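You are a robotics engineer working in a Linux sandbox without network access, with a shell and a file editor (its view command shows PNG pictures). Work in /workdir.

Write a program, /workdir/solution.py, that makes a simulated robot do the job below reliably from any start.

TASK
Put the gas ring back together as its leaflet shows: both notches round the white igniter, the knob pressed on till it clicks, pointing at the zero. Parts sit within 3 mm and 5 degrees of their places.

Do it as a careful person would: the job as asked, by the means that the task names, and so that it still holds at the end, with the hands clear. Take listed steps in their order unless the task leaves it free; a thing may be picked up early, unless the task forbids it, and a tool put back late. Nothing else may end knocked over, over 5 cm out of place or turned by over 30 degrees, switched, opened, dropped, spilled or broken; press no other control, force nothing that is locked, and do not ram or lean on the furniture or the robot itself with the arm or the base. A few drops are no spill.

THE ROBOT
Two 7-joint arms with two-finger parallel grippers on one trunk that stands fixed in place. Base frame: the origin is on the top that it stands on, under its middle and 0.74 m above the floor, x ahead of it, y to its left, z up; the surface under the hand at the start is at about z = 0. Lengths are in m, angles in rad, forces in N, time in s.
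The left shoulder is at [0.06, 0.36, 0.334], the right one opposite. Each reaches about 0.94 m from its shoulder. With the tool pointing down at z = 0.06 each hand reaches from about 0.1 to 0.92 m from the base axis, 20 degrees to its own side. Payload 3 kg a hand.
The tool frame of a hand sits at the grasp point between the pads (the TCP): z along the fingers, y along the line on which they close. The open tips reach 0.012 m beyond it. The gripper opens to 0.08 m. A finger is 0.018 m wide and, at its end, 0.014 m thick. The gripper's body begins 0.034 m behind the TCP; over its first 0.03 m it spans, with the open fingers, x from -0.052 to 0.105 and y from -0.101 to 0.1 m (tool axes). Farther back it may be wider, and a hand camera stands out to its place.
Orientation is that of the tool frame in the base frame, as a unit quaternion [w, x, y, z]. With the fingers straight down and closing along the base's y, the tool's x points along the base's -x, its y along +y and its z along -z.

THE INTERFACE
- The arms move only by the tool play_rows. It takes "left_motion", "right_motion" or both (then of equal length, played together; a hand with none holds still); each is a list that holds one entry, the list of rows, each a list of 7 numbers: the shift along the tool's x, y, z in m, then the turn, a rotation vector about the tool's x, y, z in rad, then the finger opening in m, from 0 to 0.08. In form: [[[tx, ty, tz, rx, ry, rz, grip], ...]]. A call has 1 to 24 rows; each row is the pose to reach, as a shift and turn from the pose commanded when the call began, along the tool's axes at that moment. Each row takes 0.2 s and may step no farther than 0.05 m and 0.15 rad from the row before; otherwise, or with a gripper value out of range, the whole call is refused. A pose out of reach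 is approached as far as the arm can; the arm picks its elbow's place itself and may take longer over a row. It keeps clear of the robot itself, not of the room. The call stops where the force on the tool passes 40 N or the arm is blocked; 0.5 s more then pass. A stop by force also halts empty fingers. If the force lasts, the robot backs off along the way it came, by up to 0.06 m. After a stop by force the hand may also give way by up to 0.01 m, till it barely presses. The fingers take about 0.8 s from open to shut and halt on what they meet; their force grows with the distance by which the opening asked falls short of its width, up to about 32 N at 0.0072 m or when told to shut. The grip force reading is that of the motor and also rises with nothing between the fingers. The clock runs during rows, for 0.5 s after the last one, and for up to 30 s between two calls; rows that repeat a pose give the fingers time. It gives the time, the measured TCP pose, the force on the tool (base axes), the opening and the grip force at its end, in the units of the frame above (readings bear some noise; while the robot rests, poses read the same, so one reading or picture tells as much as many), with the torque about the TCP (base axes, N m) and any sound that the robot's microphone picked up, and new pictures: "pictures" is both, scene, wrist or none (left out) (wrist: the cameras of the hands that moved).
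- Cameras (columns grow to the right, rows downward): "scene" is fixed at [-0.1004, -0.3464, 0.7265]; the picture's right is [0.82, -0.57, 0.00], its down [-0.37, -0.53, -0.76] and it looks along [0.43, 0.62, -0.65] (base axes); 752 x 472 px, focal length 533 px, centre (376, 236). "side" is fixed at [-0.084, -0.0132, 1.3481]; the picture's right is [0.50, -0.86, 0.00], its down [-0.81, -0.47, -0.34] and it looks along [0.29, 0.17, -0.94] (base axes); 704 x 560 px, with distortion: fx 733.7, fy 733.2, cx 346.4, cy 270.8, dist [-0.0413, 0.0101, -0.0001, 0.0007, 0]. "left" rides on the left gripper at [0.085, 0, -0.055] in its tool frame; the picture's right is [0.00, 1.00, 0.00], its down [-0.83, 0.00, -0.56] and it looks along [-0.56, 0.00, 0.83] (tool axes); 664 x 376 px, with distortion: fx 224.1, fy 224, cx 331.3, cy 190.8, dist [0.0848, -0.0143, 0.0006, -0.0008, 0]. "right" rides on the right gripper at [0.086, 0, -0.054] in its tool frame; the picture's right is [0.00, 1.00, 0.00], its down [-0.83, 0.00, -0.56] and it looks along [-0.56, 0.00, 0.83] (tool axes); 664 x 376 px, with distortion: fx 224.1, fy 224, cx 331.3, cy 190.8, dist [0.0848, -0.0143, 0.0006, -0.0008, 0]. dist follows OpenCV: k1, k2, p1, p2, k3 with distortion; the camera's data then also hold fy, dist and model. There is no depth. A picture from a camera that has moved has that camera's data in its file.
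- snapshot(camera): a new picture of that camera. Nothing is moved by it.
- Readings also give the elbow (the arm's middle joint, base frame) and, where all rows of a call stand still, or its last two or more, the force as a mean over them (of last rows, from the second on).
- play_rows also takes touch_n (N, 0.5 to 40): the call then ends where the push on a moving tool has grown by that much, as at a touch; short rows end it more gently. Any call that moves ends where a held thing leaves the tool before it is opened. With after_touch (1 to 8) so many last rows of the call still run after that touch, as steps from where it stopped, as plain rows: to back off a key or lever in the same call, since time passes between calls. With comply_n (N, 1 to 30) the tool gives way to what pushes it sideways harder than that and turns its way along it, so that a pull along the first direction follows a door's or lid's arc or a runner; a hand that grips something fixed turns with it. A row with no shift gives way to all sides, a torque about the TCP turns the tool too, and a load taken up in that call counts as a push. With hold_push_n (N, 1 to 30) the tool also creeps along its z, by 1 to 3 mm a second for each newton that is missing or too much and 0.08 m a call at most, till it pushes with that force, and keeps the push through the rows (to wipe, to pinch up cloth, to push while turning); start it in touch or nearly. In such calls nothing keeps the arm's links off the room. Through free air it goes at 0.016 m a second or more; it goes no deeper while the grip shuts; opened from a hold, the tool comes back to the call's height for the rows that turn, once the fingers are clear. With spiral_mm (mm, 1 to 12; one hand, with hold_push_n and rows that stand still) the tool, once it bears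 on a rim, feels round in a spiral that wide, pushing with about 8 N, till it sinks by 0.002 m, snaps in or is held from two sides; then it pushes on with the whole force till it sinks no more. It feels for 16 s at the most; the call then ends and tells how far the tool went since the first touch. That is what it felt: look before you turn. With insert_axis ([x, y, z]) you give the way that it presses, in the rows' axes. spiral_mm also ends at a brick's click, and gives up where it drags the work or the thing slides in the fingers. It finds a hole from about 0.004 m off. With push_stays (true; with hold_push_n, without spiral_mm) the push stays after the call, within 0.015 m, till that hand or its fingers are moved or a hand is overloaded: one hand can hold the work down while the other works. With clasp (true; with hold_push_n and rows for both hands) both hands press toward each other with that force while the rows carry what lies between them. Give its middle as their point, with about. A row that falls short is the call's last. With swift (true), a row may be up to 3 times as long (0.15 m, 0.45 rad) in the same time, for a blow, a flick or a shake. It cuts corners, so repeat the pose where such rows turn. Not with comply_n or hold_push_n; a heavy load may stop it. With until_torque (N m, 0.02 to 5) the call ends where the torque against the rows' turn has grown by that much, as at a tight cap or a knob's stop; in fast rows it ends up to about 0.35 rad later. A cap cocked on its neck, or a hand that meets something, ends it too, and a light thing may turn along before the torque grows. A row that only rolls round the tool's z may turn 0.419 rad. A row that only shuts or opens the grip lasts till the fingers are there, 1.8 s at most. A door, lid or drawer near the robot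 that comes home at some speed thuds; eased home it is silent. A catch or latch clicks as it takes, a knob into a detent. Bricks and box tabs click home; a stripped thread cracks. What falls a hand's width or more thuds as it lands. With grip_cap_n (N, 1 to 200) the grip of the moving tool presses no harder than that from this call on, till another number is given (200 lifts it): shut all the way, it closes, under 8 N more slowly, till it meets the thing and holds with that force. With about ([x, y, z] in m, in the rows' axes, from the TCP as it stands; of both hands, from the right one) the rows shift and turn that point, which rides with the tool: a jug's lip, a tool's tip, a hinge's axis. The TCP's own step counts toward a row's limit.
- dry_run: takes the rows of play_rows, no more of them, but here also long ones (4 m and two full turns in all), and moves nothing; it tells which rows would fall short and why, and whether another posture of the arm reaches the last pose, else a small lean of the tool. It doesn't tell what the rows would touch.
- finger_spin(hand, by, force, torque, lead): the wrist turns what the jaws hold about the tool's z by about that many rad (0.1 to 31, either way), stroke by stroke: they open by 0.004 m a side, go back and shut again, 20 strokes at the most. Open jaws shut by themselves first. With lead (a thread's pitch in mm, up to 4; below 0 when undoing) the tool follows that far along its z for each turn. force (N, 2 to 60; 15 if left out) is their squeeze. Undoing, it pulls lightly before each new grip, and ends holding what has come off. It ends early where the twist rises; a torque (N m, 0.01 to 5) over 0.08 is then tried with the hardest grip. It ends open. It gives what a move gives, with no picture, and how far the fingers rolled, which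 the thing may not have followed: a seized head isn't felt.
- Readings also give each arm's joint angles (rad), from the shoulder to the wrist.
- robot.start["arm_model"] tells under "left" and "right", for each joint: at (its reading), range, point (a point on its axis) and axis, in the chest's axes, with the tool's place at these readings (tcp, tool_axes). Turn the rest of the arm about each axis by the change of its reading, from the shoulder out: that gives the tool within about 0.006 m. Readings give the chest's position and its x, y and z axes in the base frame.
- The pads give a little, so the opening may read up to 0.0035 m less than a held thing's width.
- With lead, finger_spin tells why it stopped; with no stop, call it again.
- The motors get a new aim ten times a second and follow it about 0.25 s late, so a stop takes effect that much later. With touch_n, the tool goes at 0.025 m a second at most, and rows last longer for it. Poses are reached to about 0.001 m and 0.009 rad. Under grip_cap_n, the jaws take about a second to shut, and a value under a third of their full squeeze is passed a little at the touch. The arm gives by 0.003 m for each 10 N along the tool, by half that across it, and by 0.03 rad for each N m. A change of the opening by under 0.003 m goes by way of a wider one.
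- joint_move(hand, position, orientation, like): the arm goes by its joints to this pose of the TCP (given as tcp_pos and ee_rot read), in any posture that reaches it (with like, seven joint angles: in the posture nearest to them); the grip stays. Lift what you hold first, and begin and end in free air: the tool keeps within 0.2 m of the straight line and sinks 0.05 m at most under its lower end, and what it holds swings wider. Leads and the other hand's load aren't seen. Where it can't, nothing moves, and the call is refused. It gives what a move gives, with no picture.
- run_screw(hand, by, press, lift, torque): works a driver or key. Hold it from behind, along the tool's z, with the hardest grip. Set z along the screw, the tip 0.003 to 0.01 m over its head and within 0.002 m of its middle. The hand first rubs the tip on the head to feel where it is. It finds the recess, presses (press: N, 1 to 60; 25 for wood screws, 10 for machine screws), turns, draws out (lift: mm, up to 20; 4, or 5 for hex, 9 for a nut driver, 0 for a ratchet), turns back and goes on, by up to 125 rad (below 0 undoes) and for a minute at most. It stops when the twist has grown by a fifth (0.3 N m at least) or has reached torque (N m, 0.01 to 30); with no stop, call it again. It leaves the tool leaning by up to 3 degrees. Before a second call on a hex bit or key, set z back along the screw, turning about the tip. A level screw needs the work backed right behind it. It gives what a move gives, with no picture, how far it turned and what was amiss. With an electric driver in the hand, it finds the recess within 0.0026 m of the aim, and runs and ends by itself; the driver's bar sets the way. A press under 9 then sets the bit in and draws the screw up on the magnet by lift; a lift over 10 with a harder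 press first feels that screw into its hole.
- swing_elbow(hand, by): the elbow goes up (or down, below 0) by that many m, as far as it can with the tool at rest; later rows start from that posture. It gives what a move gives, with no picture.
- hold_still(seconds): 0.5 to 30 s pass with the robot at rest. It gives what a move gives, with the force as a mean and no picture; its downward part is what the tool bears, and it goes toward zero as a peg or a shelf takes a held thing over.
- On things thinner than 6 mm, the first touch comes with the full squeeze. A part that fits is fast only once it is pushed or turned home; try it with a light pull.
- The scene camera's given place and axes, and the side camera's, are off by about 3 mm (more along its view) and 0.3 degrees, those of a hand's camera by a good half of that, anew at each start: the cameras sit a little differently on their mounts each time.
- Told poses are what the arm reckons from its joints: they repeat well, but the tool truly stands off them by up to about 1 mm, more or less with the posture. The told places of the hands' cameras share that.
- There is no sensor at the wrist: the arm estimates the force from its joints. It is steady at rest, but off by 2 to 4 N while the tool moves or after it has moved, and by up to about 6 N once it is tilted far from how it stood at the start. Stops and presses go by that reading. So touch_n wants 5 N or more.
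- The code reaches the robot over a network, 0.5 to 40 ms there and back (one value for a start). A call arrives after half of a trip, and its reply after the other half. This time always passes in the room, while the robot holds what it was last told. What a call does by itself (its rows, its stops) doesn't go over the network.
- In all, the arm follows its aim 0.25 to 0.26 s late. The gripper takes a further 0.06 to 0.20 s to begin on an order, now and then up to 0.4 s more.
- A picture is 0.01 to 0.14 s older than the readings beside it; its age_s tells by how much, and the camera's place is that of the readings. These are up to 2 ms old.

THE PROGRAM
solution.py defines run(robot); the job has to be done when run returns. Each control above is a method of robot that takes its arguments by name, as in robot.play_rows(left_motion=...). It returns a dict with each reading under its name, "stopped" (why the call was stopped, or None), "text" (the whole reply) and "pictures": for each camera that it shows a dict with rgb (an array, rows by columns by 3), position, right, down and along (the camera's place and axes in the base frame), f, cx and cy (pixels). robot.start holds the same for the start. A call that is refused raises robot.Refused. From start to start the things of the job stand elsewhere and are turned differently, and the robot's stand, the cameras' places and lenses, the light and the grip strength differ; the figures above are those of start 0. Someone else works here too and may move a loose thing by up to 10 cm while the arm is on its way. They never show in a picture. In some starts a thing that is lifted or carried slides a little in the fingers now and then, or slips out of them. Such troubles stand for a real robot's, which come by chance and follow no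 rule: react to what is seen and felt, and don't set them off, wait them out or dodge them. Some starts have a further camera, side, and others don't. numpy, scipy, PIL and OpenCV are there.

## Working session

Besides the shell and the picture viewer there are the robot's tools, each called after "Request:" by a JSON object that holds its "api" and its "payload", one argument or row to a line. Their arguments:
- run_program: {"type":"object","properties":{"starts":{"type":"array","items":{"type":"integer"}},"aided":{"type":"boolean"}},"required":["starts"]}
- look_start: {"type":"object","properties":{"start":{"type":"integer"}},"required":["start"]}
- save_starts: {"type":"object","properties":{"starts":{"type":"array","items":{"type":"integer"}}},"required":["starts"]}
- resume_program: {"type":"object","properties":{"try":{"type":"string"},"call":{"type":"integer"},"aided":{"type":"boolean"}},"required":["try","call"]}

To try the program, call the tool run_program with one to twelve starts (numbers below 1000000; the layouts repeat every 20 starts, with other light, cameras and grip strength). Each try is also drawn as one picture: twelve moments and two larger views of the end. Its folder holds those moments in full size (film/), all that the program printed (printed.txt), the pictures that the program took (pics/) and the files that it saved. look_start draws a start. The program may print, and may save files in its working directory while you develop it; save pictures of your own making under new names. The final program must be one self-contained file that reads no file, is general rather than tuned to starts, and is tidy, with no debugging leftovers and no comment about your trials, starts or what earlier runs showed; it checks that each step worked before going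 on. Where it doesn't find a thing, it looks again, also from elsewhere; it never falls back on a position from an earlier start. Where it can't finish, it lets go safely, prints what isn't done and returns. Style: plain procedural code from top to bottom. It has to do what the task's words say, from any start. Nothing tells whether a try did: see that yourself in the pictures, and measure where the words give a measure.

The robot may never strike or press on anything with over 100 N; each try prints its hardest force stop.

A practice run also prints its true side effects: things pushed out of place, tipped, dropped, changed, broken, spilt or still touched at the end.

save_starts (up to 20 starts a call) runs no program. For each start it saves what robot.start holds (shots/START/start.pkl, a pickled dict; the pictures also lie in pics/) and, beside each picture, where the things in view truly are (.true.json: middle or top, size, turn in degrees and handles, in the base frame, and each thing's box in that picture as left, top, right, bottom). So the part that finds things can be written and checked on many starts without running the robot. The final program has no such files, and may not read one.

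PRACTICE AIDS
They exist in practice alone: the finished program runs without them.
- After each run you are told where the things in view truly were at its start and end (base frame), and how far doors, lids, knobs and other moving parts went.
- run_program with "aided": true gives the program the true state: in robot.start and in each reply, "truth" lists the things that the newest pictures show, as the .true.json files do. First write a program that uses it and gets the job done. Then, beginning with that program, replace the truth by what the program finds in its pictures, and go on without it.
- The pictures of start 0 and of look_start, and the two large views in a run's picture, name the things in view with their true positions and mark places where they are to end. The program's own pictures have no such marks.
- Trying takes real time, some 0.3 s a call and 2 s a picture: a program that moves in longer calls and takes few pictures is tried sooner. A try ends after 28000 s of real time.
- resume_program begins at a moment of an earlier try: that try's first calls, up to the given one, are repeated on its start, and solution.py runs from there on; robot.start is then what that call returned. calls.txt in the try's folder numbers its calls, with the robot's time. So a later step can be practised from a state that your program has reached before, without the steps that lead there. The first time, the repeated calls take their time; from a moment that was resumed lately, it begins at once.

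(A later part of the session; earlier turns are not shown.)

```bash
cd /workdir && cat src/b_vision.py
```

```text
# ---------------------------------------------------------------- seeing

HANDS = ('left', 'right')
CAMERA_MOUNT = frame(0.085, 0, -0.0551, yaw=90 * DEG, roll=-np.arcsin(0.5622))

# How far a fit may move a thing: mm along x, y and z, then degrees about them.
SPREAD_UNITS = np.array([MM, MM, MM, DEG, DEG, DEG])
STANDING = np.array([4, 4, 0, 0, 0, 3]) * SPREAD_UNITS
LYING = np.array([2, 2, 0.7, 0.15, 0.15, 3]) * SPREAD_UNITS
LOOSE = np.array([4, 4, 4, 7, 7, 4]) * SPREAD_UNITS
KNOWN = np.array([1.2, 1.2, 0.8, 0.15, 0.15, 0.25]) * SPREAD_UNITS
SEATED = np.array([1, 1, 0.7, 0.7, 0.7, 2]) * SPREAD_UNITS
MOUNTED = np.array([2, 2, 3, 0.2, 0.2, 0.2]) * SPREAD_UNITS
# These three are in the axes of the tool that holds the thing.
GRIPPED = np.array([0.7, 1.5, 0.15, 0.3, 0.3, 3]) * SPREAD_UNITS
FIRM = np.array([0.2, 0.3, 0.15, 0.4, 0.4, 0.5]) * SPREAD_UNITS
SLID = np.array([3.1, 0.4, 3.1, 1, 6, 5]) * SPREAD_UNITS

SCATTER = np.random.default_rng(0).normal(size=(1500, 6)) * (np.arange(1500) % 15 > 0)[:, None]


def make_view(world, hand, picture, width):
    """A hand camera's picture without its distortion, with the tool's pose at that moment."""
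    lens = np.array([[picture['f'], 0, picture['cx']],
                     [0, picture.get('fy', picture['f']), picture['cy']], [0, 0, 1]], float)
    rgb = np.asarray(picture['rgb'], np.float32)
    lookup = cv2.initUndistortRectifyMap(lens, np.array(picture.get('dist', [0] * 5), float),
                                         None, lens, rgb.shape[1::-1], cv2.CV_32FC1)
    valid = cv2.remap(np.ones(rgb.shape[:2], np.uint8), *lookup, cv2.INTER_NEAREST)
    camera = frame(*picture['position'])
    axes = np.array([picture['right'], picture['down'], picture['along']], float).T
    camera[:3, :3] = Rotation.from_matrix(axes).as_matrix()
    image = blur(cv2.remap(rgb, *lookup, cv2.INTER_CUBIC), 0.6).clip(0)
    return {'hand': hand, 'width': width, 'lens': lens, 'mounts': world['mounts'],
            'tool': camera @ inv(CAMERA_MOUNT), 'image': image, 'load': {},
            'grain': np.median(abs(np.diff(image, axis=1))),
            'valid': cv2.erode(valid, np.ones((11, 11)), borderValue=0) > 0}


def blur(image, sigma):
    return cv2.GaussianBlur(image, (0, 0), sigma)


def camera_of(view):
    return view['tool'] @ view['mounts'][view['hand']]


def project(view, pose, points):
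    seen = apply(inv(camera_of(view)) @ pose, points) @ view['lens'].T
    return np.where(seen[:, 2:] > 0.01, seen[:, :2] / seen[:, 2:].clip(0.01), -1)


def visible(view, pose, points, others):
    """Which points of a thing are in the picture and hidden by neither fingers nor others."""
    column, row = project(view, pose, points).astype(int).T
    rows, columns = view['valid'].shape
    seen = view['valid'][row.clip(0, rows - 1), column.clip(0, columns - 1)]
    screens = [(SHAPES[name]['solids'], place) for name, place in {**others, **view['load']}.items()]
    for solids, place in screens + [(finger_solids(view['width']), view['tool'])]:
        eye = (inv(place) @ camera_of(view))[:3, 3]
        rays = apply(inv(place) @ pose, points[seen]) - eye
        seen[seen] = ~blocked(solids, eye, rays - 3 * MM * unit(rays), 0.5 * MM)
    return seen


def edge_profiles(view, shape, samples, pose, others, offsets):
    """How strongly the picture shows each visible sample, at these offsets across it in pixels.

    Returns the samples' indices, pixels, normals and strengths from 0 to 1.
    """
    eye = (inv(pose) @ camera_of(view))[:3, 3]
    index = np.flatnonzero(visible(view, pose, samples[:, :3], others))
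    index = index[~blocked(shape['solids'], eye, samples[index, :3] - eye, -0.2 * MM)]
    rays = unit(samples[index, :3] - eye)
    aside = 0.002 * unit(np.cross(samples[index, 3:6], rays))
    outward = (blocked(shape['solids'], eye, rays - aside).astype(int)
               - blocked(shape['solids'], eye, rays + aside))
    keep = (samples[index, 6] != OUTLINE) | (outward != 0)
    index, outward = index[keep], outward[keep, None]
    points, directions, look = samples[index, :3], samples[index, 3:6], samples[index, 6:]
    pixels = project(view, pose, points)
    along = project(view, pose, points + 0.7 * MM * directions) - pixels
    normals = unit(along)[:, ::-1] * [1, -1]
    if not len(index):
        return index, pixels, normals, np.zeros((0, len(offsets)))

    def colours(shift, smear):
        spots = (pixels + shift * normals)[:, None] + offsets[:, None] * normals[:, None]
        return sum(cv2.remap(view['image'], np.float32(spots + k * smear[:, None]), None,
                             cv2.INTER_CUBIC) for k in (-1, 0, 1)) / 3

    before, after = colours(-0.7, along), colours(0.7, along)
    rise = after - before
    contrast = np.sqrt((rise ** 2).mean(2) + 3 * rise.var(2))
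    if shape['tint'] is not None:
        tinted = np.max([rise @ mix * outward for mix in shape['tint']], 0)
        contrast = np.where(look == OUTLINE, tinted, contrast)
    if (look >= DARK_LINE).any():
        beside = project(view, pose, points + 2.2 * MM * np.cross(directions, [0, 0, 1]))
        width = abs(((beside - pixels) * normals).sum(1, keepdims=True)).clip(1.5)
        left, middle, right = (colours(k * width, normals * width / 4).mean(2) for k in (-1, 0, 1))
        sign = np.where(look == DARK_LINE, -1, 1)
        ridge = sign * (middle - (left + right) / 2) - 0.35 * abs(left - right)
        contrast = np.where(look >= DARK_LINE, ridge, contrast)
    faint = 0.5 + 4 * view['grain'] + 0.03 * after.mean((1, 2)).clip(0)[:, None]
    return index, pixels, normals, contrast.clip(0) / (contrast.clip(0) + faint)


def match_edges(view, shape, pose, others, span):
    """The picture's best edge within span pixels of each visible sample.

    Returns the samples' points, the edges as planes through the camera, and their strengths.
    """
    offsets = np.arange(-span, span + 0.1, 0.25)
    index, pixels, normals, power = edge_profiles(view, shape, shape['edges'], pose, others, offsets)
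    left, middle, right = power[:, :-2], power[:, 1:-1], power[:, 2:]
    peaks = middle * ((middle >= left) & (middle > right))
    best = (peaks * np.exp(-0.5 * (offsets[1:-1] / span) ** 2)).argmax(1)
    left, middle, right, peaks = (a[np.arange(len(best)), best] for a in (left, middle, right, peaks))
    fraction = (right - left) / (2 * (2 * middle - left - right).clip(1e-6))
    found = pixels + normals * (offsets[best + 1] + 0.25 * fraction.clip(-1, 1))[:, None]
    planes = np.c_[normals, -(normals * found).sum(1)] @ view['lens']
    return shape['edges'][index, :3], planes, ((peaks - 0.2) / 0.25).clip(0, 1)


def edge_rates(view, pose, axes, points, planes):
    """How many pixels the points lie off their edges, and how fast that changes with a step of
    the thing (along axes given in its frame) and with a step of the camera.
    """
    to_camera = inv(camera_of(view)) @ pose
    seen = apply(to_camera, points)
    slope = planes / seen[:, 2:]
    own = slope @ (to_camera @ axes)[:3, :3]
    return ((slope * seen).sum(1), np.c_[own, np.cross(apply(inv(axes), points), own)],
            -np.c_[slope, np.cross(seen, slope)])


def rough_step(shape, views, pose, axes, spread, others, taken):
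    """The step, in units of the spread, that lays the most samples on edges. Many steps are
    tried, and again more closely round the best, so that a neighbouring edge is no trap.
    """
    offsets = np.arange(-20, 20.1, 0.5)
    rates, peaks = [], []
    for view in views:
        samples = shape['edges'][::1 + len(shape['edges']) * len(views) // 1200]
        index, pixels, normals, power = edge_profiles(view, shape, samples, pose, others, offsets)
        planes = np.c_[normals, -(normals * pixels).sum(1)] @ view['lens']
        rates.append(edge_rates(view, pose, axes, samples[index, :3], planes)[1] * spread)
        peaks.append((power - 0.15).clip(0) * (power == maximum_filter1d(power, 3)))
    rates, peaks = np.vstack(rates), np.vstack(peaks)
    if len(rates) < 10:
        return np.zeros(6)
    peaks[:, :6] = peaks[:, -6:] = 0
    steps = SCATTER * (0.4 if taken.any() else 1)
    for width in (2.5, 1.8, 1.3, 1.0, 0.8):
        reward = np.max([np.roll(peaks, k, 1) * np.exp(-(k / width) ** 2 / 8) for k in range(-6, 7)], 0)
        columns = np.rint(2 * (steps @ rates.T - offsets[0])).astype(int).clip(0, len(offsets) - 1)
        score = reward[np.arange(len(rates)), columns].mean(1) - 0.004 * ((taken + steps) ** 2).sum(1)
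        best = steps[np.unique(-score, return_index=True)[1][:60]]
        firmness = np.linalg.cholesky(rates.T @ rates / len(rates) / (0.35 * width) ** 2 + 9 * np.eye(6))
        steps = best.repeat(15, 0) + SCATTER[:15 * len(best)] @ inv(firmness)
    return best[0]


def aim_pointer(views, pose, others):
    """Turn the knob by the direction of its pointer alone, which no error of place disturbs."""
    shape = {**SHAPES['knob'], 'edges': SHAPES['knob']['marks']}
    for span in (4, 3, 2):
        firmness, pull = 0.002, 0.0
        for view in views:
            points, planes, strength = match_edges(view, shape, pose, others, span)
            error, own, _ = edge_rates(view, pose, np.eye(4), points, planes)
            shift, turn = strength * own[:, 1], strength * own[:, 5] * DEG
            turn -= shift * (shift @ turn) / (shift @ shift + 1e-9)
            firmness, pull = firmness + turn @ turn, pull - turn @ (strength * error)
        pose = pose @ frame(yaw=np.clip(pull / firmness, -5, 5) * DEG)
    return pose


def fit(name, views, pose, spread, others, axes=np.eye(4), calibrate=False):
    """Move a thing's pose till its edges lie on those in the views; with calibrate, move the
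    cameras on their mounts too. Returns the pose and the share of its edges that were found.
    """
    total = np.zeros(18)
    for _ in range(0 if calibrate else 1 + (spread[0] > 3 * MM)):
        step = rough_step(SHAPES[name], views, pose, axes, spread, others, total[:6])
        total[:6] += step
        pose = pose @ axes @ pose_of_step(step * spread) @ inv(axes)
    spread = np.r_[spread, MOUNTED * calibrate, MOUNTED * calibrate]
    for span in (6, 4, 3, 2, 1.5) if calibrate else (2, 1.5):
        matches = [match_edges(view, SHAPES[name], pose, others, span) for view in views]
        for scale in (0.6, 0.4, 0.3, 0.3):
            normal, pull, agreed = np.eye(18), -total, []
            for view, (points, planes, strength) in zip(views, matches):
                error, own, mount = edge_rates(view, pose, axes, points, planes)
                rates = np.hstack([own] + [mount * (view['hand'] == hand) for hand in HANDS]) * spread
                weight = 0.4 * strength / (1 + (error / (scale * span)) ** 2)
                normal = normal + rates.T * weight @ rates
                pull = pull - rates.T * weight @ error
                agreed += list(strength * np.exp(-(error / 0.9) ** 4))
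            step = np.linalg.solve(normal, pull)
            total += step
            steps = (step * spread).reshape(3, 6)
            pose = pose @ axes @ pose_of_step(steps[0]) @ inv(axes)
            for hand, change in zip(HANDS, steps[1:]):
                views[0]['mounts'][hand] = views[0]['mounts'][hand] @ pose_of_step(change)
    if name == 'knob':
        pose = aim_pointer(views, pose, others)
    return pose, sum(agreed) / (len(agreed) + 5)


def evidence(name, views, samples, pose, others):
    """For each sample, how far the views speak for an edge there (above 0) or against one."""
    score = np.zeros(len(samples))
    for view in views:
        index, _, _, power = edge_profiles(view, SHAPES[name], samples, pose, others, np.zeros(1))
        score[index] += (power[:, 0] - 0.25) / len(views)
    return score


def turn_to_marks(name, views, pose, others):
    """Turn a round part about its axis so that its notch, slots or pointer match the views.

    Also returns by how much that turn beats every clearly different one.
    """
    marks, mouth = SHAPES[name]['marks'], SHAPES[name]['mouth']
    if not len(marks):
        return pose, np.inf
    angles = np.arange(360) * DEG
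    samples = np.vstack([moved_samples(frame(yaw=a), np.vstack([marks, mouth])) for a in angles])
    signs = np.r_[np.ones(len(marks)), -np.ones(len(mouth))]
    score = evidence(name, views, samples, pose, others).reshape(360, -1) @ signs
    best = angles[score.argmax()]
    rivals = abs(wrapped(angles - best)) > (8 if name == 'crown' else 20) * DEG
    return pose @ frame(yaw=best), score.max() - score[rivals].max()


def past_fingers(view):
    """The mask of the pixels that show the room and not the hand."""
    if 'open' not in view:
        rows, columns = view['valid'].shape
        row, column = np.mgrid[2:rows:4, 2:columns:4]
        mount = view['mounts'][view['hand']]
        rays = np.dstack([column, row, np.ones_like(row)]) @ (mount[:3, :3] @ inv(view['lens'])).T
        hand = blocked(finger_solids(view['width']), mount[:3, 3], rays.reshape(-1, 3), 3.5 * MM)
        hand = cv2.resize(np.float32(hand.reshape(row.shape)), (columns, rows))
        view['open'] = np.float32(view['valid'] & (hand == 0))
    return view['open']


def flatten(view, image, grid, z):
    """Lay an image of this view onto a level grid (corner, cell, counts) at height z."""
    corner, cell, counts = grid
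    cells = np.array([[0, cell, corner[0]], [cell, 0, corner[1]], [0, 0, z], [0, 0, 1]])
    return cv2.warpPerspective(image, view['lens'] @ inv(camera_of(view))[:3] @ cells,
                               (int(counts[1]), int(counts[0])),
                               flags=cv2.INTER_LINEAR | cv2.WARP_INVERSE_MAP)


def grid_points(grid):
    corner, cell, counts = grid
    return corner + cell * np.dstack(np.indices(counts))


def likely_poses(name, views, low, high, floor):
    """The places between two corners where a thing lying level on this floor best explains
    the edges that the views agree on.
    """
    shape = SHAPES[name]
    cell = 6 * MM if name == 'stove' else 2 * MM
    grid = np.array(low), cell, ((np.array(high) - low) / cell).astype(int)
    spots = grid_points(grid)
    signed = shape['tint'] is not None
    field, weights = 0, 1e-6
    for view in views:
        levels = np.log(view['image'] + 15)
        levels = levels @ np.float32(shape['tint']).mean(0) if signed else levels.mean(2)
        flat = flatten(view, np.dstack([levels, past_fingers(view)]), grid, floor + shape['face'])
        along_x, along_y = np.gradient(blur(flat[..., 0], 0.6))
        slope = along_x + 1j * along_y
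        eye = camera_of(view)[:3, 3]
        weight = cv2.erode(flat[..., 1], np.ones((5, 5))) > 0.99
        weight = weight / (((spots - eye[:2]) ** 2).sum(2) + eye[2] ** 2) ** 3
        direction = np.exp(1j * np.angle(slope) * (1 if signed else 2))
        field = field + weight * direction * abs(slope) / (abs(slope) + (0.1 if signed else 0.03))
        weights = weights + weight
    field = np.complex64(field / weights)
    half = int(shape['radius'] / cell) + 2
    turns = shape['symmetry'] and not len(shape['marks'])
    angles = np.arange(0, shape['symmetry'], 1.5 * cell / shape['radius']) if turns else [0.0]
    peaks = []
    for angle in angles:
        outline = moved_samples(frame(yaw=angle), shape['outline'])
        kernel = np.zeros((2 * half + 1, 2 * half + 1), np.complex64)
        np.add.at(kernel, tuple(np.rint(half - outline[:, :2] / cell).astype(int).T),
                  (outline[:, 4] + 1j * outline[:, 3]) ** (1 if signed else 2) / len(outline))
        score = np.float32(fftconvolve(field, kernel, 'same').real)
        tops = (score == cv2.dilate(score, np.ones((7, 7)))) & (score > max(0.08, score.max() / 2))
        peaks += [(value, *spot, angle) for value, spot in zip(score[tops], spots[tops])]
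    poses = []
    for _, x, y, angle in sorted(peaks, reverse=True):
        if len(poses) < 6 and all(norm(pose[:2, 3] - [x, y]) > 4 * cell for pose in poses):
            poses.append(frame(x, y, floor, angle))
    return poses


def best_views(name, views, pose, others, count):
    """The views that show the most of a thing from nearest by."""
    def worth(view):
        share = visible(view, pose, SHAPES[name]['outline'][::3, :3], others).mean()
        return share ** 2 / norm(camera_of(view)[:3, 3] - pose[:3, 3])
    return sorted(views, key=worth, reverse=True)[:count]


def recognise(name, views, pose, spread, others, axes=np.eye(4)):
    """Fit a thing from a rough guess. Returns its pose and how well the views bear it out."""
    marks, plain = SHAPES[name]['marks'], SHAPES[name]['plain']
    views = best_views(name, views, pose, others, 3)
    pose, quality = fit(name, views, pose, spread, others, axes)
    if len(marks):
        pose, lead = turn_to_marks(name, views, pose, others)
        pose, quality = fit(name, views, pose, spread / 2, others, axes)
        if name == 'knob' and lead < 3:
            quality *= 0.5
    if len(plain):
        quality -= 2 * max(0, 0.08 + evidence(name, views, plain, pose, others).mean())
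    return pose, quality


def detect(name, views, low, high, others):
    """The best pose for a thing that stands between two corners of the table, with its quality."""
    found = [recognise(name, views, pose, STANDING, others)
             for pose in likely_poses(name, views, low, high, 0)
             if all(norm(pose[:2, 3] - place[:2, 3]) > 0.02 for place in others.values())]
    return max(found, key=lambda pair: pair[1], default=(None, 0.0))


# ---------------------------------------------------------------- the room

CELL = 2.5 * MM
LEAFLET_LEAN, LEAFLET_TOP = np.tan(30 * DEG), 0.27
PEG_TOP = 0.122


def texture(view):
    """The fine detail of a view at even contrast, with the mask of what counts as a 4th channel."""
    mask = past_fingers(view)[..., None]
    levels = np.log(blur(view['image'], 0.8) + 15)
    grey = levels.mean(2)
    detail = np.dstack([grey, 1.5 * (levels[..., 0] - levels[..., 2]), 3 * (levels[..., 1] - grey)])
    detail -= np.median(detail, axis=(0, 1))
    detail = (detail - blur(detail * mask, 4) / (blur(mask, 4)[..., None] + 1e-3)) * mask
    return np.dstack([detail / np.sqrt(blur((detail ** 2).sum(2), 3) + 0.04 ** 2)[..., None], mask])


def agreement(views, textures, grid, z):
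    """How well the views agree, cell by cell, that there is a marked surface at height z."""
    layers = np.array([flatten(view, image, grid, z) for view, image in zip(views, textures)])
    count, squares = layers[..., 3].sum(0), (layers[..., :3] ** 2).sum((0, 3))
    shared = ((layers[..., :3].sum(0) ** 2).sum(2) - squares) / (count * (count - 1)).clip(1)
    return blur(shared, 1.8).clip(0) / (blur(squares / count.clip(1), 1.8) + 0.06) * (count > 2.5)


def leaflet_heights(views, grid, nearest):
    """The heights of the leaflets that lean along the back of the table, beyond x = nearest,
    and of the wall behind them.
    """
    corner, _, (_, columns) = grid
    textures = [texture(view) for view in views]
    levels = np.arange(0.03, 0.15, 3 * MM)
    strips = [((nearest + z * LEAFLET_LEAN, corner[1]), CELL, (50, columns)) for z in levels]
    score = np.mean([agreement(views, textures, *layer) ** 2 for layer in zip(strips, levels)], 0)
    feet = cv2.blur(score ** 2, (81, 1)).argmax(0)
    taken = np.uint8([score[feet, np.arange(columns)] > 0.16])
    taken = cv2.morphologyEx(taken, cv2.MORPH_CLOSE, np.ones((1, 17)))
    taken = cv2.morphologyEx(taken, cv2.MORPH_OPEN, np.ones((1, 51)))
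    behind = grid_points(grid)[..., 0] - nearest
    heights = taken * ((behind - CELL * feet) / LEAFLET_LEAN).clip(0, LEAFLET_TOP)
    return np.where(behind > 0.29, 1.0, heights)


def stand_heights(views, grid, stove, farthest):
    """The heights of the green stands, whose thin pegs count as a block over the whole stand."""
    total = 0
    for view in views:
        mask = past_fingers(view)
        green = np.log(view['image'][..., 1] + 5) - np.log(view['image'][..., 0] + 5)
        total = total + flatten(view, np.dstack([(green - np.median(green)) * mask, mask]), grid, 0.02)
    spots = grid_points(grid)
    green = total[..., 0] > 0.1 * total[..., 1].clip(1)
    green &= (abs(spots[..., 1] - stove[1, 3]) > 0.22) & (spots[..., 0] < farthest)
    green = cv2.morphologyEx(np.uint8(green), cv2.MORPH_CLOSE, np.ones((7, 7)))
    green = cv2.morphologyEx(green, cv2.MORPH_OPEN, np.ones((9, 9)))
    stands = np.zeros(green.shape, np.float32)
    for contour in cv2.findContours(green, cv2.RETR_EXTERNAL, cv2.CHAIN_APPROX_SIMPLE)[0]:
        cv2.fillConvexPoly(stands, cv2.convexHull(contour), 1.0)
    return np.maximum(0.025 * stands, PEG_TOP * cv2.erode(stands, np.ones((11, 11))))


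def map_room(views, stove):
    """A grid round the stove with the heights of what stands there and isn't part of the job."""
    grid = np.array([-0.1, stove[1, 3] - 0.7]), CELL, (380, 560)
    back = apply(stove, SHAPES['stove']['outline'][:, :3])[:, 0].max()
    return grid, np.maximum(leaflet_heights(views, grid, back),
                            stand_heights(views, grid, stove, back + 0.03))


def cells_of(grid, points):
    corner, cell, counts = grid
    return tuple(np.rint((points[:, :2] - corner) / cell).astype(int).clip(0, np.array(counts) - 1).T)


def others_than(world, name):
    return {other: pose for other, pose in world['poses'].items() if other != name}


def obstacles(world, name, margin):
    """The height map of all but the named part, widened by the margin; bare table counts as -1."""
    grid, heights = world['room']
    heights = np.float32(np.where(heights > 0, heights, -1))
    for other, pose in others_than(world, name).items():
        points = apply(pose, SHAPES[other]['cover'])
        np.maximum.at(heights, cells_of(grid, points), points[:, 2])
    size = 2 * round(margin / CELL) + 1
    return grid, cv2.dilate(heights, cv2.getStructuringElement(cv2.MORPH_ELLIPSE, (size, size)))


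def overlaps(height_map, points):
    """How far each point lies under the surface of a height map."""
    grid, heights = height_map
    return heights[cells_of(grid, points)] - points[:, 2]
```

```bash
cd /workdir && cat src/c_motion.py
```

```text
# ---------------------------------------------------------------- moving

SIDE = {'left': 1, 'right': -1}
SHOULDERS = {hand: np.array([0.06, 0.36 * SIDE[hand], 0.334]) for hand in HANDS}
BASE_RADIUS, TRUNK_RADIUS = 0.095, 0.065
DOWN = frame(pitch=np.pi)
WRIST = np.array([0, 0, -0.207])
NEAREST, FARTHEST, WIDEST_TWIST = 0.255, 0.80, 160 * DEG
SAFE_HEIGHT, HIGHEST = 0.34, 0.38
OPEN = 0.08
GENTLE_SQUEEZE, FULL_SQUEEZE = 7, 200
EMPTY_HAND = hand_points(0, OPEN)


def arm_coordinates(hand, tool):
    """The wrist's bearing and distance from the shoulder, the tool's height, its twist from the
    middle of the last joint's range, its pitch and its roll.
    """
    x, y, _ = apply(tool, WRIST) - SHOULDERS[hand]
    yaw, pitch, roll = Rotation.from_matrix((tool @ DOWN)[:3, :3]).as_euler('ZYX')
    bearing = np.arctan2(y, x)
    twist = wrapped(yaw - bearing + SIDE[hand] * 45 * DEG)
    return np.array([bearing, np.hypot(x, y), tool[2, 3], twist, pitch, roll])


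def tool_at(hand, coordinates):
    bearing, distance, height, twist, pitch, roll = coordinates
    tool = frame(0, 0, height, twist + bearing - SIDE[hand] * 45 * DEG, pitch, roll) @ DOWN
    wrist = SHOULDERS[hand][:2] + distance * np.array([np.cos(bearing), np.sin(bearing)])
    tool[:2, 3] = wrist - apply(tool, WRIST)[:2]
    return tool


def other_hand(hand):
    return 'right' if hand == 'left' else 'left'


def reach_cost(hand, tool):
    """Grows toward the limits of the arm and is infinite beyond them."""
    bearing, distance, _, twist, _, _ = arm_coordinates(hand, tool)
    cramped = (distance - NEAREST) / 0.085
    slack = min((FARTHEST - distance) / 0.06, (WIDEST_TWIST - abs(twist)) / (35 * DEG),
                (105 * DEG - abs(bearing)) / (15 * DEG))
    if min(cramped, slack) < 0:
        return np.inf
    return (10 * max(0, 1 - cramped) ** 2 + 3 * max(0, 1 - slack) ** 2
            + 0.1 * abs(twist) + 0.3 * abs(bearing))


def pillar_gap(points, hand):
    """How far points stay from the trunk, the arms' bases and the other arm's wider shoulder."""
    widening = np.interp(points[:, 2], (0.2, 0.27), (0, 0.04))
    gaps = [norm(points[:, :2] - SHOULDERS[arm][:2], axis=1) - BASE_RADIUS - widening * (arm != hand)
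            for arm in HANDS]
    return np.min(gaps + [norm(points[:, :2], axis=1) - TRUNK_RADIUS])


def between(start, end, stride):
    """Evenly spaced poses after start, up to end; a turn counts by an arm of 0.3 m."""
    step = step_between(start, end)
    count = 1 + int(max(norm(step[:3]), 0.3 * norm(step[3:])) / stride)
    return [start @ pose_of_step(step * (i + 1) / count) for i in range(count)]


def route(hand, start, end, points, height_map, slopes=(0, 1)):
    """Tool poses from start to end, round the shoulder and above all that is in the way. With a
    slope of 0 they keep to one height; with 1 they are low wherever they can be.
    """
    first, last = arm_coordinates(hand, start), arm_coordinates(hand, end)
    shares = np.linspace(0, 1, 2 + int(max(abs(last - first) * [30, 50, 0, 8, 8, 8])))
    apart = 0.02 * abs(np.subtract.outer(range(len(shares)), range(len(shares))))
    choices = []
    for bulge, slope in itertools.product((0, 0.05, -0.05, 0.1, -0.1, 0.15), slopes):
        track = first + shares[:, None] * (last - first)
        room = np.clip(track[:, 1] + bulge, NEAREST + 0.075, FARTHEST - 0.03) - track[:, 1]
        track[:, 1] += room * np.sin(np.pi * shares)
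        track[:, 2] = 0
        tools = [tool_at(hand, coordinates) for coordinates in track]
        floors = np.array([overlaps(height_map, apply(tool, points)).max() for tool in tools])
        floors = maximum_filter1d(floors + 0.018, 3).clip(min(first[2], last[2]), HIGHEST)
        floors[0], floors[-1] = first[2], last[2]
        tools = list(map(raised, tools, (floors - slope * apart).max(1)))
        tools = between(start, tools[0], 0.04) + tools[1:] + between(tools[-1], end, 0.04)
        crowding = sum(max(0, 0.01 - pillar_gap(apply(tool, points), hand)) for tool in tools)
        choices.append((floors.max() + 5 * crowding + 0.1 * abs(bulge), [start] + tools))
        if floors.max() <= max(first[2], last[2]) and not crowding:
            break
    return min(choices, key=lambda choice: choice[0])[1]


def row_to(start, tool, opening):
    return [float(value) for value in (*step_between(start, tool), opening)]


def measured_tool(reply, hand):
    w, x, y, z = reply[hand + '_ee_rot']
    tool = frame(*reply[hand + '_tcp_pos'])
    tool[:3, :3] = Rotation.from_quat([x, y, z, w]).as_matrix()
    return tool


def sounds_in(reply):
    return ''.join(line for line in reply['text'].splitlines() if line.startswith('heard'))


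def play(world, rows, **options):
    """Play rows for one hand or both; tells whether they ran to their end.

    Rows count from where a hand was last told to be, which is kept in world['tools'].
    """
    motions = {hand + '_motion': [rows[hand]] for hand in rows}
    reply = world['reply'] = world['robot'].play_rows(**motions, **options)
    world['heard'] += sounds_in(reply)
    ran = not reply['stopped']
    for hand in rows:
        aim = world['tools'][hand] @ pose_of_step(rows[hand][-1][:6])
        measured = measured_tool(reply, hand)
        miss = step_between(aim, measured)
        there = ran and norm(miss[:3]) < 4 * MM and norm(miss[3:]) < 2.5 * DEG
        ran = ran and (there or 'out of reach' not in reply['text'])
        world['tools'][hand] = aim if there else measured
        if 'left the tool' in reply['text']:
            world['holding'], world['last seen'] = False, measured[:3, 3]
    return ran


def move(world, paths, stride=0.04, **options):
    """Take hands through lists of poses of equal length, at most stride metres a row."""
    tracks = {hand: [world['tools'][hand]] for hand in paths}
    for goals in zip(*paths.values()):
        starts = [track[-1] for track in tracks.values()]
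        steps = [step_between(start, goal) for start, goal in zip(starts, goals)]
        count = 1 + int(max(max(norm(step[:3]), 0.3 * norm(step[3:])) for step in steps) / stride)
        for track, start, step in zip(tracks.values(), starts, steps):
            track += [start @ pose_of_step(step * (i + 1) / count) for i in range(count)]
    tracks = {hand: track + track[-1:] for hand, track in tracks.items()}
    for i in range(1, max(map(len, tracks.values())), 22):
        rows = {hand: [row_to(track[i - 1], tool, world['openings'][hand])
                       for tool in track[i:i + 22]] for hand, track in tracks.items()}
        if not play(world, rows, **options):
            return False
    return True


def follow(world, hand, path, stride=0.04):
    """Take a hand along a path; if it is held up, it goes back to where the path began."""
    if move(world, {hand: path}, stride):
        return True
    nearest = np.argmin([norm(step_between(world['tools'][hand], tool)) for tool in path])
    move(world, {hand: path[max(0, nearest - 1)::-1]}, stride)
    return False


def ease(world, hand, tool, stride=4 * MM):
    """Move slowly and stop at a touch; tells whether the hand got there."""
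    return move(world, {hand: [tool]}, stride, touch_n=8)


def rise(world, hand, height):
    return move(world, {hand: [raised(world['tools'][hand], height)]}, stride=0.012)


def set_fingers(world, hand, opening, squeeze=FULL_SQUEEZE):
    world['openings'][hand] = float(min(opening, OPEN))
    play(world, {hand: [[0.0] * 6 + [world['openings'][hand]]] * 3}, grip_cap_n=squeeze)


def look(world, hand):
    """A view from where the hand is. Moves are aimed by sight, so the pose that is kept for the
    hand is drawn toward the one that comes with the picture.
    """
    reply = world['robot'].snapshot(camera=hand)
    world['heard'] += sounds_in(reply)
    view = make_view(world, hand, reply['pictures'][hand], world['reply'][hand + '_width'])
    tool = world['tools'][hand]
    world['tools'][hand] = tool @ pose_of_step(0.7 * step_between(tool, view['tool']))
    return view


def can_follow(world, hand, path):
    """Ask the robot whether the hand can go through these poses."""
    rows = [[0.0] * 7]
    for index in np.unique(np.linspace(0, len(path) - 1, 24).round().astype(int)):
        row = row_to(world['tools'][hand], path[index], world['openings'][hand])
        turns = [row[3:6] + laps * 2 * np.pi * unit(np.array(row[3:6])) for laps in (0, -1, 1)]
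        row[3:6] = min(turns, key=lambda turn: norm(turn - rows[-1][3:6])).tolist()
        rows.append(row)
    return 'short' not in world['robot'].dry_run(**{hand + '_motion': [rows[1:]]})['text']


def is_twisted(world, hand):
    """Whether the elbow has drifted to the side or the wrist has turned over."""
    joints = world['reply'][hand + '_joint angles']
    return abs(joints[2]) > 0.7 or abs(joints[4]) > 1.6


def untwist(world, hand, tool):
    """Go to this pose by the joints, into the posture with the elbow up."""
    x, y, z, w = Rotation.from_matrix(tool[:3, :3]).as_quat().tolist()
    plain = [float(arm_coordinates(hand, tool)[0]), -0.4, 0, 2.4, 0, 1.15, SIDE[hand] * 0.8]
    with contextlib.suppress(world['robot'].Refused):
        world['reply'] = world['robot'].joint_move(hand=hand, position=tool[:3, 3].tolist(),
                                                   orientation=[w, x, y, z], like=plain)
        world['tools'][hand] = measured_tool(world['reply'], hand)


def park(world, hand, outward=0.42):
    """Lift a hand out of the way, so far to its own side."""
    side = outward - 0.36
    bearing, distance = SIDE[hand] * np.arctan2(side, 0.3), max(0.38, np.hypot(side, 0.3))
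    goal = tool_at(hand, [bearing, distance, SAFE_HEIGHT, 0, 0, 0])
    if norm(step_between(world['tools'][hand], goal)) > 0.02:
        height_map = obstacles(world, None, 10 * MM)
        move(world, {hand: route(hand, world['tools'][hand], goal, EMPTY_HAND, height_map)})
    if is_twisted(world, hand) and world['tools'][hand][2, 3] > 0.15:
        untwist(world, hand, goal)


def make_way(world, hand, tools):
    """Put this arm into a plain posture, and park the other clear of where this one is going."""
    if is_twisted(world, hand):
        park(world, hand)
    other = other_hand(hand)
    outward = max([0.42] + [SIDE[other] * tool[1, 3] + 0.4 for tool in tools])
    _, y, z = world['tools'][other][:3, 3]
    if SIDE[other] * y < outward - 0.03 or z < SAFE_HEIGHT - 0.06:
        park(world, other, outward)


def travel(world, hand, goal):
    """Take an empty hand to a pose above the table; tells whether it got there."""
    make_way(world, hand, [goal])
    path = route(hand, world['tools'][hand], goal, EMPTY_HAND, obstacles(world, None, 10 * MM))
    return can_follow(world, hand, path) and follow(world, hand, path)


def look_round(world, point, count, hands=HANDS, distances=(0.22, 0.28, 0.36)):
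    """Views of a point from so many different sides, taken by one of these hands."""
    height_map = obstacles(world, None, 20 * MM)
    choices = []
    for hand, yaw, pitch, distance in itertools.product(hands, range(0, 360, 20), (5, 22), distances):
        tool = (frame(*point, yaw * DEG, pitch * DEG) @ DOWN @ frame(*-CAMERA_MOUNT[:3, 3])
                @ frame(*-distance * CAMERA_MOUNT[:3, 2]))
        cloud = apply(tool, EMPTY_HAND)
        cost = reach_cost(hand, tool) + 5 * distance + pitch / 100
        if (cost < np.inf and tool[2, 3] > 0.14 and overlaps(height_map, cloud).max() < -0.025
                and pillar_gap(cloud, hand) > 0.02):
            choices.append((cost, hand, yaw, tool))
    views, used = [], []
    choices.sort(key=lambda choice: choice[0])
    for spacing, (_, hand, yaw, tool) in itertools.product((70, 30), choices):
        if (len(views) < count and (spacing < 70 or all(view['hand'] == hand for view in views))
                and all(abs(wrapped(yaw - other, 360)) > spacing for other in used)):
            world['openings'][hand] = OPEN
            if travel(world, hand, tool):
                views.append(look(world, hand))
                used.append(yaw)
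    return views
```

```bash
cd /workdir && sed -n 1,360p src/d_job.py
```

```text
# ---------------------------------------------------------------- finding the things

FOUND, CERTAIN = 0.45, 0.7
TOPPLED = {'crown': ['upturned crown'], 'cap': ['upturned cap'],
           'knob': ['upturned knob', 'knob on edge']}
FLOORS = (0, 0.006, 0.02, 0.04, 0.06, 0.075, 0.09, 0.108)


def look_with_both(world, x, sides, z, pitch):
    paths = {hand: [frame(x, y, z, pitch=pitch * DEG) @ DOWN] for hand, y in zip(HANDS, sides)}
    move(world, paths)
    return [look(world, hand) for hand in HANDS]


def sweep_table(world):
    """Views of the whole table from both hands, in two rows along it."""
    middle = world['poses']['stove'][1, 3]
    views = []
    for x, z, pitch, order in ((0.48, 0.33, 15, 1), (0.32, 0.31, 34, -1)):
        for shift in (0, 0.12, 0.24)[::order]:
            sides = middle + 0.08 + shift, min(middle - 0.4, -0.02) + shift
            views += look_with_both(world, x, sides, z, pitch)
    return views


def survey(world):
    """Find the stove, set the cameras right by it, map the room and find the parts."""
    move(world, {hand: [frame(*world['tools'][hand][:2, 3], 0.36) @ DOWN] for hand in HANDS})
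    views = []
    for sides in ((0.32, -0.16), (0.6, 0.1), (0.0, -0.5)):
        views += look_with_both(world, 0.4, sides, 0.36, 30)
        stove, quality = detect('stove', views, (0.0, -0.7), (0.8, 0.8), {})
        if quality > FOUND:
            break
    else:
        return False
    world['poses']['stove'] = stove
    views += sweep_table(world)
    stove, _ = fit('stove', views, stove, STANDING, {}, calibrate=True)
    world['room'] = map_room(views, stove)
    middle = apply(stove, np.array([0, -0.03, 0.06]))
    close = [view for hand in HANDS for view in look_round(world, middle, 3, [hand])]
    stove, _ = fit('stove', views + close, stove, STANDING, {}, calibrate=True)
    world['poses']['stove'] = stove
    world['room'] = map_room(views, stove)
    low, high = (-0.05, stove[1, 3] - 0.6), (0.75, stove[1, 3] + 0.55)
    for name in ('support', 'pan', 'star', 'cap', 'crown', 'collar', 'knob'):
        pose, quality = detect(name, views, low, high, world['poses'])
        if quality > 0.3:
            world['poses'][name] = pose
    world['first poses'], world['first views'] = dict(world['poses']), views + close
    return True


def is_sunk(shape, pose, others):
    """Whether a thing at this pose would stick in the table or in another thing."""
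    points = apply(raised(pose, 3 * MM), SHAPES[shape]['edges'][:, :3])
    sunk = points[:, 2] < 0
    for other, place in others.items():
        sunk |= inside(SHAPES[other]['solids'], apply(inv(place), points))
    return sunk.mean() > 0.06


def is_borne(shape, pose, height_map):
    """Whether a thing at this pose touches the table or other things on all sides of its middle."""
    points = apply(pose, SHAPES[shape]['edges'][:, :3])
    touching = (points[:, 2] < 3 * MM) | (overlaps(height_map, points) > -3.5 * MM)
    x, y, _ = (points[touching] - points.mean(0)).T
    angles = np.sort(np.arctan2(y, x))
    return touching.any() and np.diff(angles, append=angles[0] + 2 * np.pi).max() < 230 * DEG


def novelty(world, name, shape, pose):
    """A factor that is small where the survey showed the same before the part was moved."""
    first = world['first poses'].get(name, pose)
    if norm(first[:2, 3] - pose[:2, 3]) < 0.025:
        return 1.0
    _, quality = recognise(shape, world['first views'], pose, KNOWN, {})
    return min(1.0, 1.25 - quality)


def judge_guess(world, name, shape, views, guess):
    """Fit one of a part's shapes, level on the table or leaning above it, as the guess has it.

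    Returns the pose and how much speaks for it.
    """
    others = world['poses']
    spread = LOOSE if guess[2, 3] else STANDING
    pose, quality = recognise(shape, views, guess, spread, others)
    if quality < 0.15:
        return pose, 0.0
    pose, quality = recognise(shape, views, pose, spread, others)
    if quality < 0.25 or is_sunk(shape, pose, others):
        return pose, 0.0
    if shape == 'knob on edge':
        _, quality = recognise('knob', views, pose @ ON_EDGE, FIRM, others)
    seen = sum(visible(view, pose, SHAPES[shape]['outline'][:, :3], others).mean() for view in views)
    quality *= min(1.0, seen / 1.7) * novelty(world, name, shape, pose)
    return pose, quality - 0.04 * (spread is LOOSE) - 0.04 * (shape != name)


def sightings(world, name, views, spot, reach):
    """How a part may lie within reach of a spot: level, toppled, or on or against something.

    Returns (quality, shape, pose), the best first.
    """
    height_map = obstacles(world, None, 5 * MM)
    found = []
    for shape, floor in itertools.product([name] + TOPPLED.get(name, []), FLOORS if views else ()):
        points = SHAPES[shape]['edges'][:, :3]
        guesses = likely_poses(shape, views, spot - reach, spot + reach, floor)[:3 if floor else 6]
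        if shape == 'knob on edge':
            guesses += [guess @ frame(yaw=np.pi) for guess in guesses]
        for guess in guesses:
            if not floor or overlaps(height_map, apply(guess, points)).max() > -12 * MM:
                pose, quality = judge_guess(world, name, shape, views, guess)
                if not floor or is_borne(shape, pose, height_map):
                    found.append((quality, shape, pose))
    return sorted(found, key=lambda sighting: -sighting[0])


def search(world, name):
    """Look for a part round where it was last seen, and then all along the table. Notes its pose
    and returns the name of its shape as it lies, or None.
    """
    near, middle = world['last seen'][:2], world['poses']['stove'][1, 3]
    spots = [np.array([x, middle + y]) for y in (-0.25, 0.25, 0, -0.45, 0.45) for x in (0.22, 0.45)]
    checked = []
    for spot in [near] + sorted(spots, key=lambda spot: norm(spot - near)):
        views = look_round(world, (*spot, 0.02), 3, distances=(0.3, 0.38))
        for quality, shape, pose in sightings(world, name, views, spot, 0.28):
            point = pose[:3, 3]
            if quality < CERTAIN or shape != name or point[2]:
                if quality < 0.25 or any(norm(point - other) < 0.03 for other in checked):
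                    continue
                checked.append(point)
                close = look_round(world, point, 3) + views
                found = sightings(world, name, close[:3], point[:2], SHAPES[name]['radius'] + 0.05)
                quality, shape, pose = found[0] if found else (0.0, shape, pose)
            if quality > FOUND:
                world['poses'][shape] = pose
                return shape
    return None


def sight_stove(world, views):
    """Set the stove, and what is on it, where these close views show it."""
    others = others_than(world, 'stove')
    pose, quality = fit('stove', views, world['first poses']['stove'], KNOWN, others)
    if quality > 0.35:
        change = pose @ inv(world['poses']['stove'])
        for thing in ['stove'] + world['done']:
            world['poses'][thing] = change @ world['poses'][thing]
    return quality > 0.35


def find_stove_again(world):
    """Look at the stove from farther away, and follow it if it has been moved."""
    middle = world['poses']['stove'][:3, 3]
    views = look_round(world, middle, 3, distances=(0.36, 0.42))
    if views:
        pose, quality = detect('stove', views, middle[:2] - 0.35, middle[:2] + 0.35, {})
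        moved = quality > FOUND and abs(shift_between('stove', world['poses']['stove'], pose)).max()
        if moved > 2.5 * MM:
            world['first poses']['stove'] = pose
            sight_stove(world, views)


# ---------------------------------------------------------------- planning

# The leaflet's steps, in mm. seat: the part's place on the stove (y, z). entry: how far above
# it the part first comes near something. drop: how far above its seat it may be let go, already
# guided, where the hand has no room to go lower.
STEPS = {
    'pan': dict(seat=(0, 58), entry=25, drop=0),
    'crown': dict(seat=(0, 64.1), entry=10, drop=0),
    'cap': dict(seat=(0, 79.1), entry=7.5, drop=6),
    'support': dict(seat=(0, 58), entry=6, drop=0),
    'star': dict(seat=(0, 100.1), entry=8.5, drop=0),
    'collar': dict(seat=(-119, 58.3), entry=7, drop=18),
    'knob': dict(seat=(-119, 66.4), entry=14, drop=0),
}

# Where the fingers may hold each part: the hand's turns in degrees; in mm the spots ahead of and
# beside the part's middle, the fingertips' height and the part's width; the cost of such a grip.
ALL_ROUND, SQUARE, DIAGONAL = range(0, 360, 15), range(0, 360, 90), range(45, 360, 90)
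MIDDLE = ((0, 0),)
GRIPS = {
    'pan': [(ALL_ROUND, ((0, 61.2), (0, -61.2)), 4.4, 2.5, 0)],
    'crown': [(ALL_ROUND, MIDDLE, 6, 57, 0)],
    'cap': [(ALL_ROUND, MIDDLE, 4, 57.5, 0)],
    'support': [(SQUARE, ((46, 0), (-46, 0)), 37, 6, 0)],
    'star': [(DIAGONAL, MIDDLE, 2, 48, 0), (SQUARE, ((36, 0), (-36, 0)), 2, 13.5, 5)],
    'collar': [(ALL_ROUND, MIDDLE, 1.4, 39.5, 0)],
    'knob': [(ALL_ROUND, MIDDLE, 4.5, 35.5, 0), (ALL_ROUND, MIDDLE, 11, 35.5, 3)],
    'upturned crown': [(ALL_ROUND, MIDDLE, 2, 57, 0)],
    'upturned cap': [(ALL_ROUND, MIDDLE, 0.8, 57.5, 0)],
    'upturned knob': [(ALL_ROUND, MIDDLE, 5, 35.5, 0)],
    'knob on edge': [((0, 180), MIDDLE, 9, 35.5, 0)],
    'hook': [(range(0, 360, 5), ((2, 47), (2, -47)), 6, 62, 0)],
}
# A toppled part is let go at this pitch in degrees and height in mm, and falls toward upright.
TIPPING = {'upturned crown': (98, 13), 'upturned cap': (98, 13), 'upturned knob': (69, 1),
           'knob on edge': (-56, 0)}
MARKED = ('pan', 'crown', 'knob')
LOPSIDED = ('pan', 'support', 'star')
PITCHES = (0, 7, 14, 21, 28, 36, 43, -7, -14, -20, -26)
PICK_SLACK, RELEASE_SLACK = 18 * MM, 12 * MM
HOVER, LIFT = 0.06, 0.04
AWKWARD = 12


def seat_of(world, name):
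    """Where a part is to end. The star goes where the support really sits."""
    y, z = np.array(STEPS[name]['seat']) * MM
    if name == 'star':
        return world['poses']['support'] @ frame(z=z - STEPS['support']['seat'][1] * MM)
    return world['poses']['stove'] @ frame(0, y, z)


@functools.lru_cache
def grasps(grip):
    """The ways to hold a part, with the tool's pose in the part's frame. Grasps of one kind
    can't be told apart, since the part is symmetric.
    """
    found = []
    for turns, spots, tip, width, cost in GRIPS[grip]:
        for turn, spot, pitch in itertools.product(turns, spots, PITCHES):
            lean = np.sin(pitch * DEG)
            height = tip + (9 - 8 * abs(lean)) * abs(lean)
            tips = frame(yaw=turn * DEG) @ frame(*np.array([*spot, height]) * MM, 0, pitch * DEG)
            found.append({'tool': tips @ DOWN @ frame(8 * MM * lean, 0, -12 * MM),
                          'kind': (pitch, spot, tip, turn if grip in MARKED else None),
                          'width': width * MM, 'cost': cost / 2 + max(pitch / 20, -pitch / 10)})
    return found


def rate_grasps(world, name, pose, seated=False, grip=None):
    """Each hand's usable grasps of a part at this pose, as {(hand, kind): [(cost, grasp)]}."""
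    maps = [obstacles(world, name, margin * MM) for margin in (0, 2.5, 7.5, 17.5)]
    slack, leeway = (RELEASE_SLACK, STEPS[name]['drop'] * MM) if seated else (PICK_SLACK, 0)
    rated = {}
    for grasp in grasps(grip or name):
        tool = pose @ grasp['tool']
        points = hand_points(grasp['width'], grasp['width'] + slack)
        cloud, upper = apply(tool, points), points[:, 2] < -0.01
        if cloud[upper, 2].min() < 3 * MM or overlaps(maps[0], cloud).max() > leeway:
            continue
        close, near, far = (overlaps(height_map, cloud) for height_map in maps[1:])
        drop = np.clip(close.max(), 0, leeway)
        cost = (grasp['cost'] + 300 * drop + 10 * (close.max() > drop)
                + 3 * ((near + 3 * MM * upper).max() > drop) + ((far + 8 * MM * upper).max() > drop))
        if seated:
            # The camera has to see the seat past the pan support, and the marks on the part.
            cost += 6 * tool[:2, 0] @ (world['poses']['stove'][:2, 3] - pose[:2, 3])
            cost += 15 * (name in MARKED and grasp['kind'][0] < -10)
        for hand in HANDS:
            gap = pillar_gap(cloud, hand)
            total = cost + reach_cost(hand, tool) + 300 * max(0, 0.01 - gap)
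            total += 5 * count_near(world['mishaps'], hand, tool, 0.35)
            if total < np.inf and gap > -0.025:
                rated.setdefault((hand, grasp['kind']), []).append((total, grasp))
    return rated


def count_near(marked, hand, tool, angle):
    """How many of the marked (hand, tool pose) pairs differ from this one by under that angle."""
    return sum(hand == other and norm(step_between(pose, tool) * [8, 8, 8, 1, 1, 1]) < angle
               for other, pose in marked)


def pair_grasps(name, picks, places, aim, target, extra=0.0):
    """Plans that serve both ends, the cheapest first. Their turn is that of the symmetric part
    on its target.
    """
    plans = [{'name': name, 'hand': hand, 'grasp': grasp['tool'], 'width': grasp['width'],
              'aim': aim, 'target': target, 'turn': final['tool'] @ inv(grasp['tool']),
              'cost': first + second + extra}
             for (hand, kind), choices in picks.items() for first, grasp in choices
             for second, final in places.get((hand, kind), [])]
    return sorted(plans, key=lambda plan: plan['cost'])


def free_spots(world, name):
    """Poses for laying a part down: just beside where it is, or where a larger one lay."""
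    shape = SHAPES[name]
    spots = [pose[:2, 3] for other, pose in world['first poses'].items()
             if other in world['done'] + [name] and SHAPES[other]['radius'] >= shape['radius']]
    spots += [world['poses'][name][:2, 3] + 0.035 * np.array([np.cos(a), np.sin(a)])
              for a in np.arange(0, 360, 45) * DEG]
    poses = [frame(*spot, 0, yaw) for spot in spots
             if name not in ('cap', 'collar') or norm(spot - world['poses'][name][:2, 3]) > 0.02
             for yaw in np.arange(0, max(shape['symmetry'] - DEG, DEG), 45 * DEG)]
    height_map = obstacles(world, name, 10 * MM)
    return [pose for pose in poses if overlaps(height_map, apply(pose, shape['cover'])).max() < -0.5
            and pillar_gap(apply(pose, shape['cover']), None) > 0.01]


def least_cost(rated):
    return min((cost for choices in rated.values() for cost, _ in choices), default=np.inf)


def detours(world, name, picks, places):
    """Plans that lay a part down where it can be taken with a better grasp or the other hand."""
    good_enough = least_cost(picks) + least_cost(places) + 6
    plans = []
    for spot in free_spots(world, name):
        if good_enough == np.inf or sum(plan['cost'] < good_enough for plan in plans) > 2:
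            break
        there = rate_grasps(world, name, spot)
        for onward in pair_grasps(name, there, places, 'seat', None)[:1]:
            plans += pair_grasps(name, picks, there, 'table', spot, onward['cost'] + 2)
    return plans


def loaded_route(world, plan, held, start, end):
    """A low route for the hand with the part held at this pose in the tool frame."""
    part = apply(held, SHAPES[plan['name']]['edges'][:, :3])
    return route(plan['hand'], start, end, np.vstack([hand_points(plan['width']), part]),
                 obstacles(world, plan['name'], 10 * MM), slopes=(1,))


def first_workable(world, name, plans):
    """The cheapest of the plans that the arm can follow from here to the end."""
    height_map = obstacles(world, name, 10 * MM)
    failed = []
    for plan in sorted(plans, key=lambda plan: plan['cost']):
        hand, grasp = plan['hand'], plan['grasp']
        start, end = world['poses'][name] @ grasp, plan['target'] @ plan['turn'] @ grasp
        if count_near(failed, hand, start, 0.13) or count_near(failed, hand, end, 0.13):
            continue
        make_way(world, hand, [start, end])
        path = route(hand, world['tools'][hand], raised(start, HOVER), EMPTY_HAND, height_map)
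        if not can_follow(world, hand, path + [start]):
            failed.append((hand, start))
            continue
        path += loaded_route(world, plan, inv(grasp), raised(start, LIFT), raised(end, HOVER))
        if can_follow(world, hand, path + [end]):
            return plan
        failed.append((hand, end))
    return None


def within_reach(world, name, rated, pose):
    """Of each hand's best grasps at this pose, those that the robot says it can get to."""
    height_map = obstacles(world, name, 10 * MM)
    kept = {}
    for hand in HANDS:
        choices = [(cost, key, grasp) for key in rated if key[0] == hand
                   for cost, grasp in rated[key]]
        for cost, key, grasp in sorted(choices, key=lambda choice: choice[0])[:35]:
            tool = pose @ grasp['tool']
            make_way(world, hand, [tool])
            path = route(hand, world['tools'][hand], raised(tool, 0.09), EMPTY_HAND, height_map)
            if can_follow(world, hand, path + [tool]):
                kept.setdefault(key, []).append((cost, grasp))
    return kept


def plan_drag(world, name):
```

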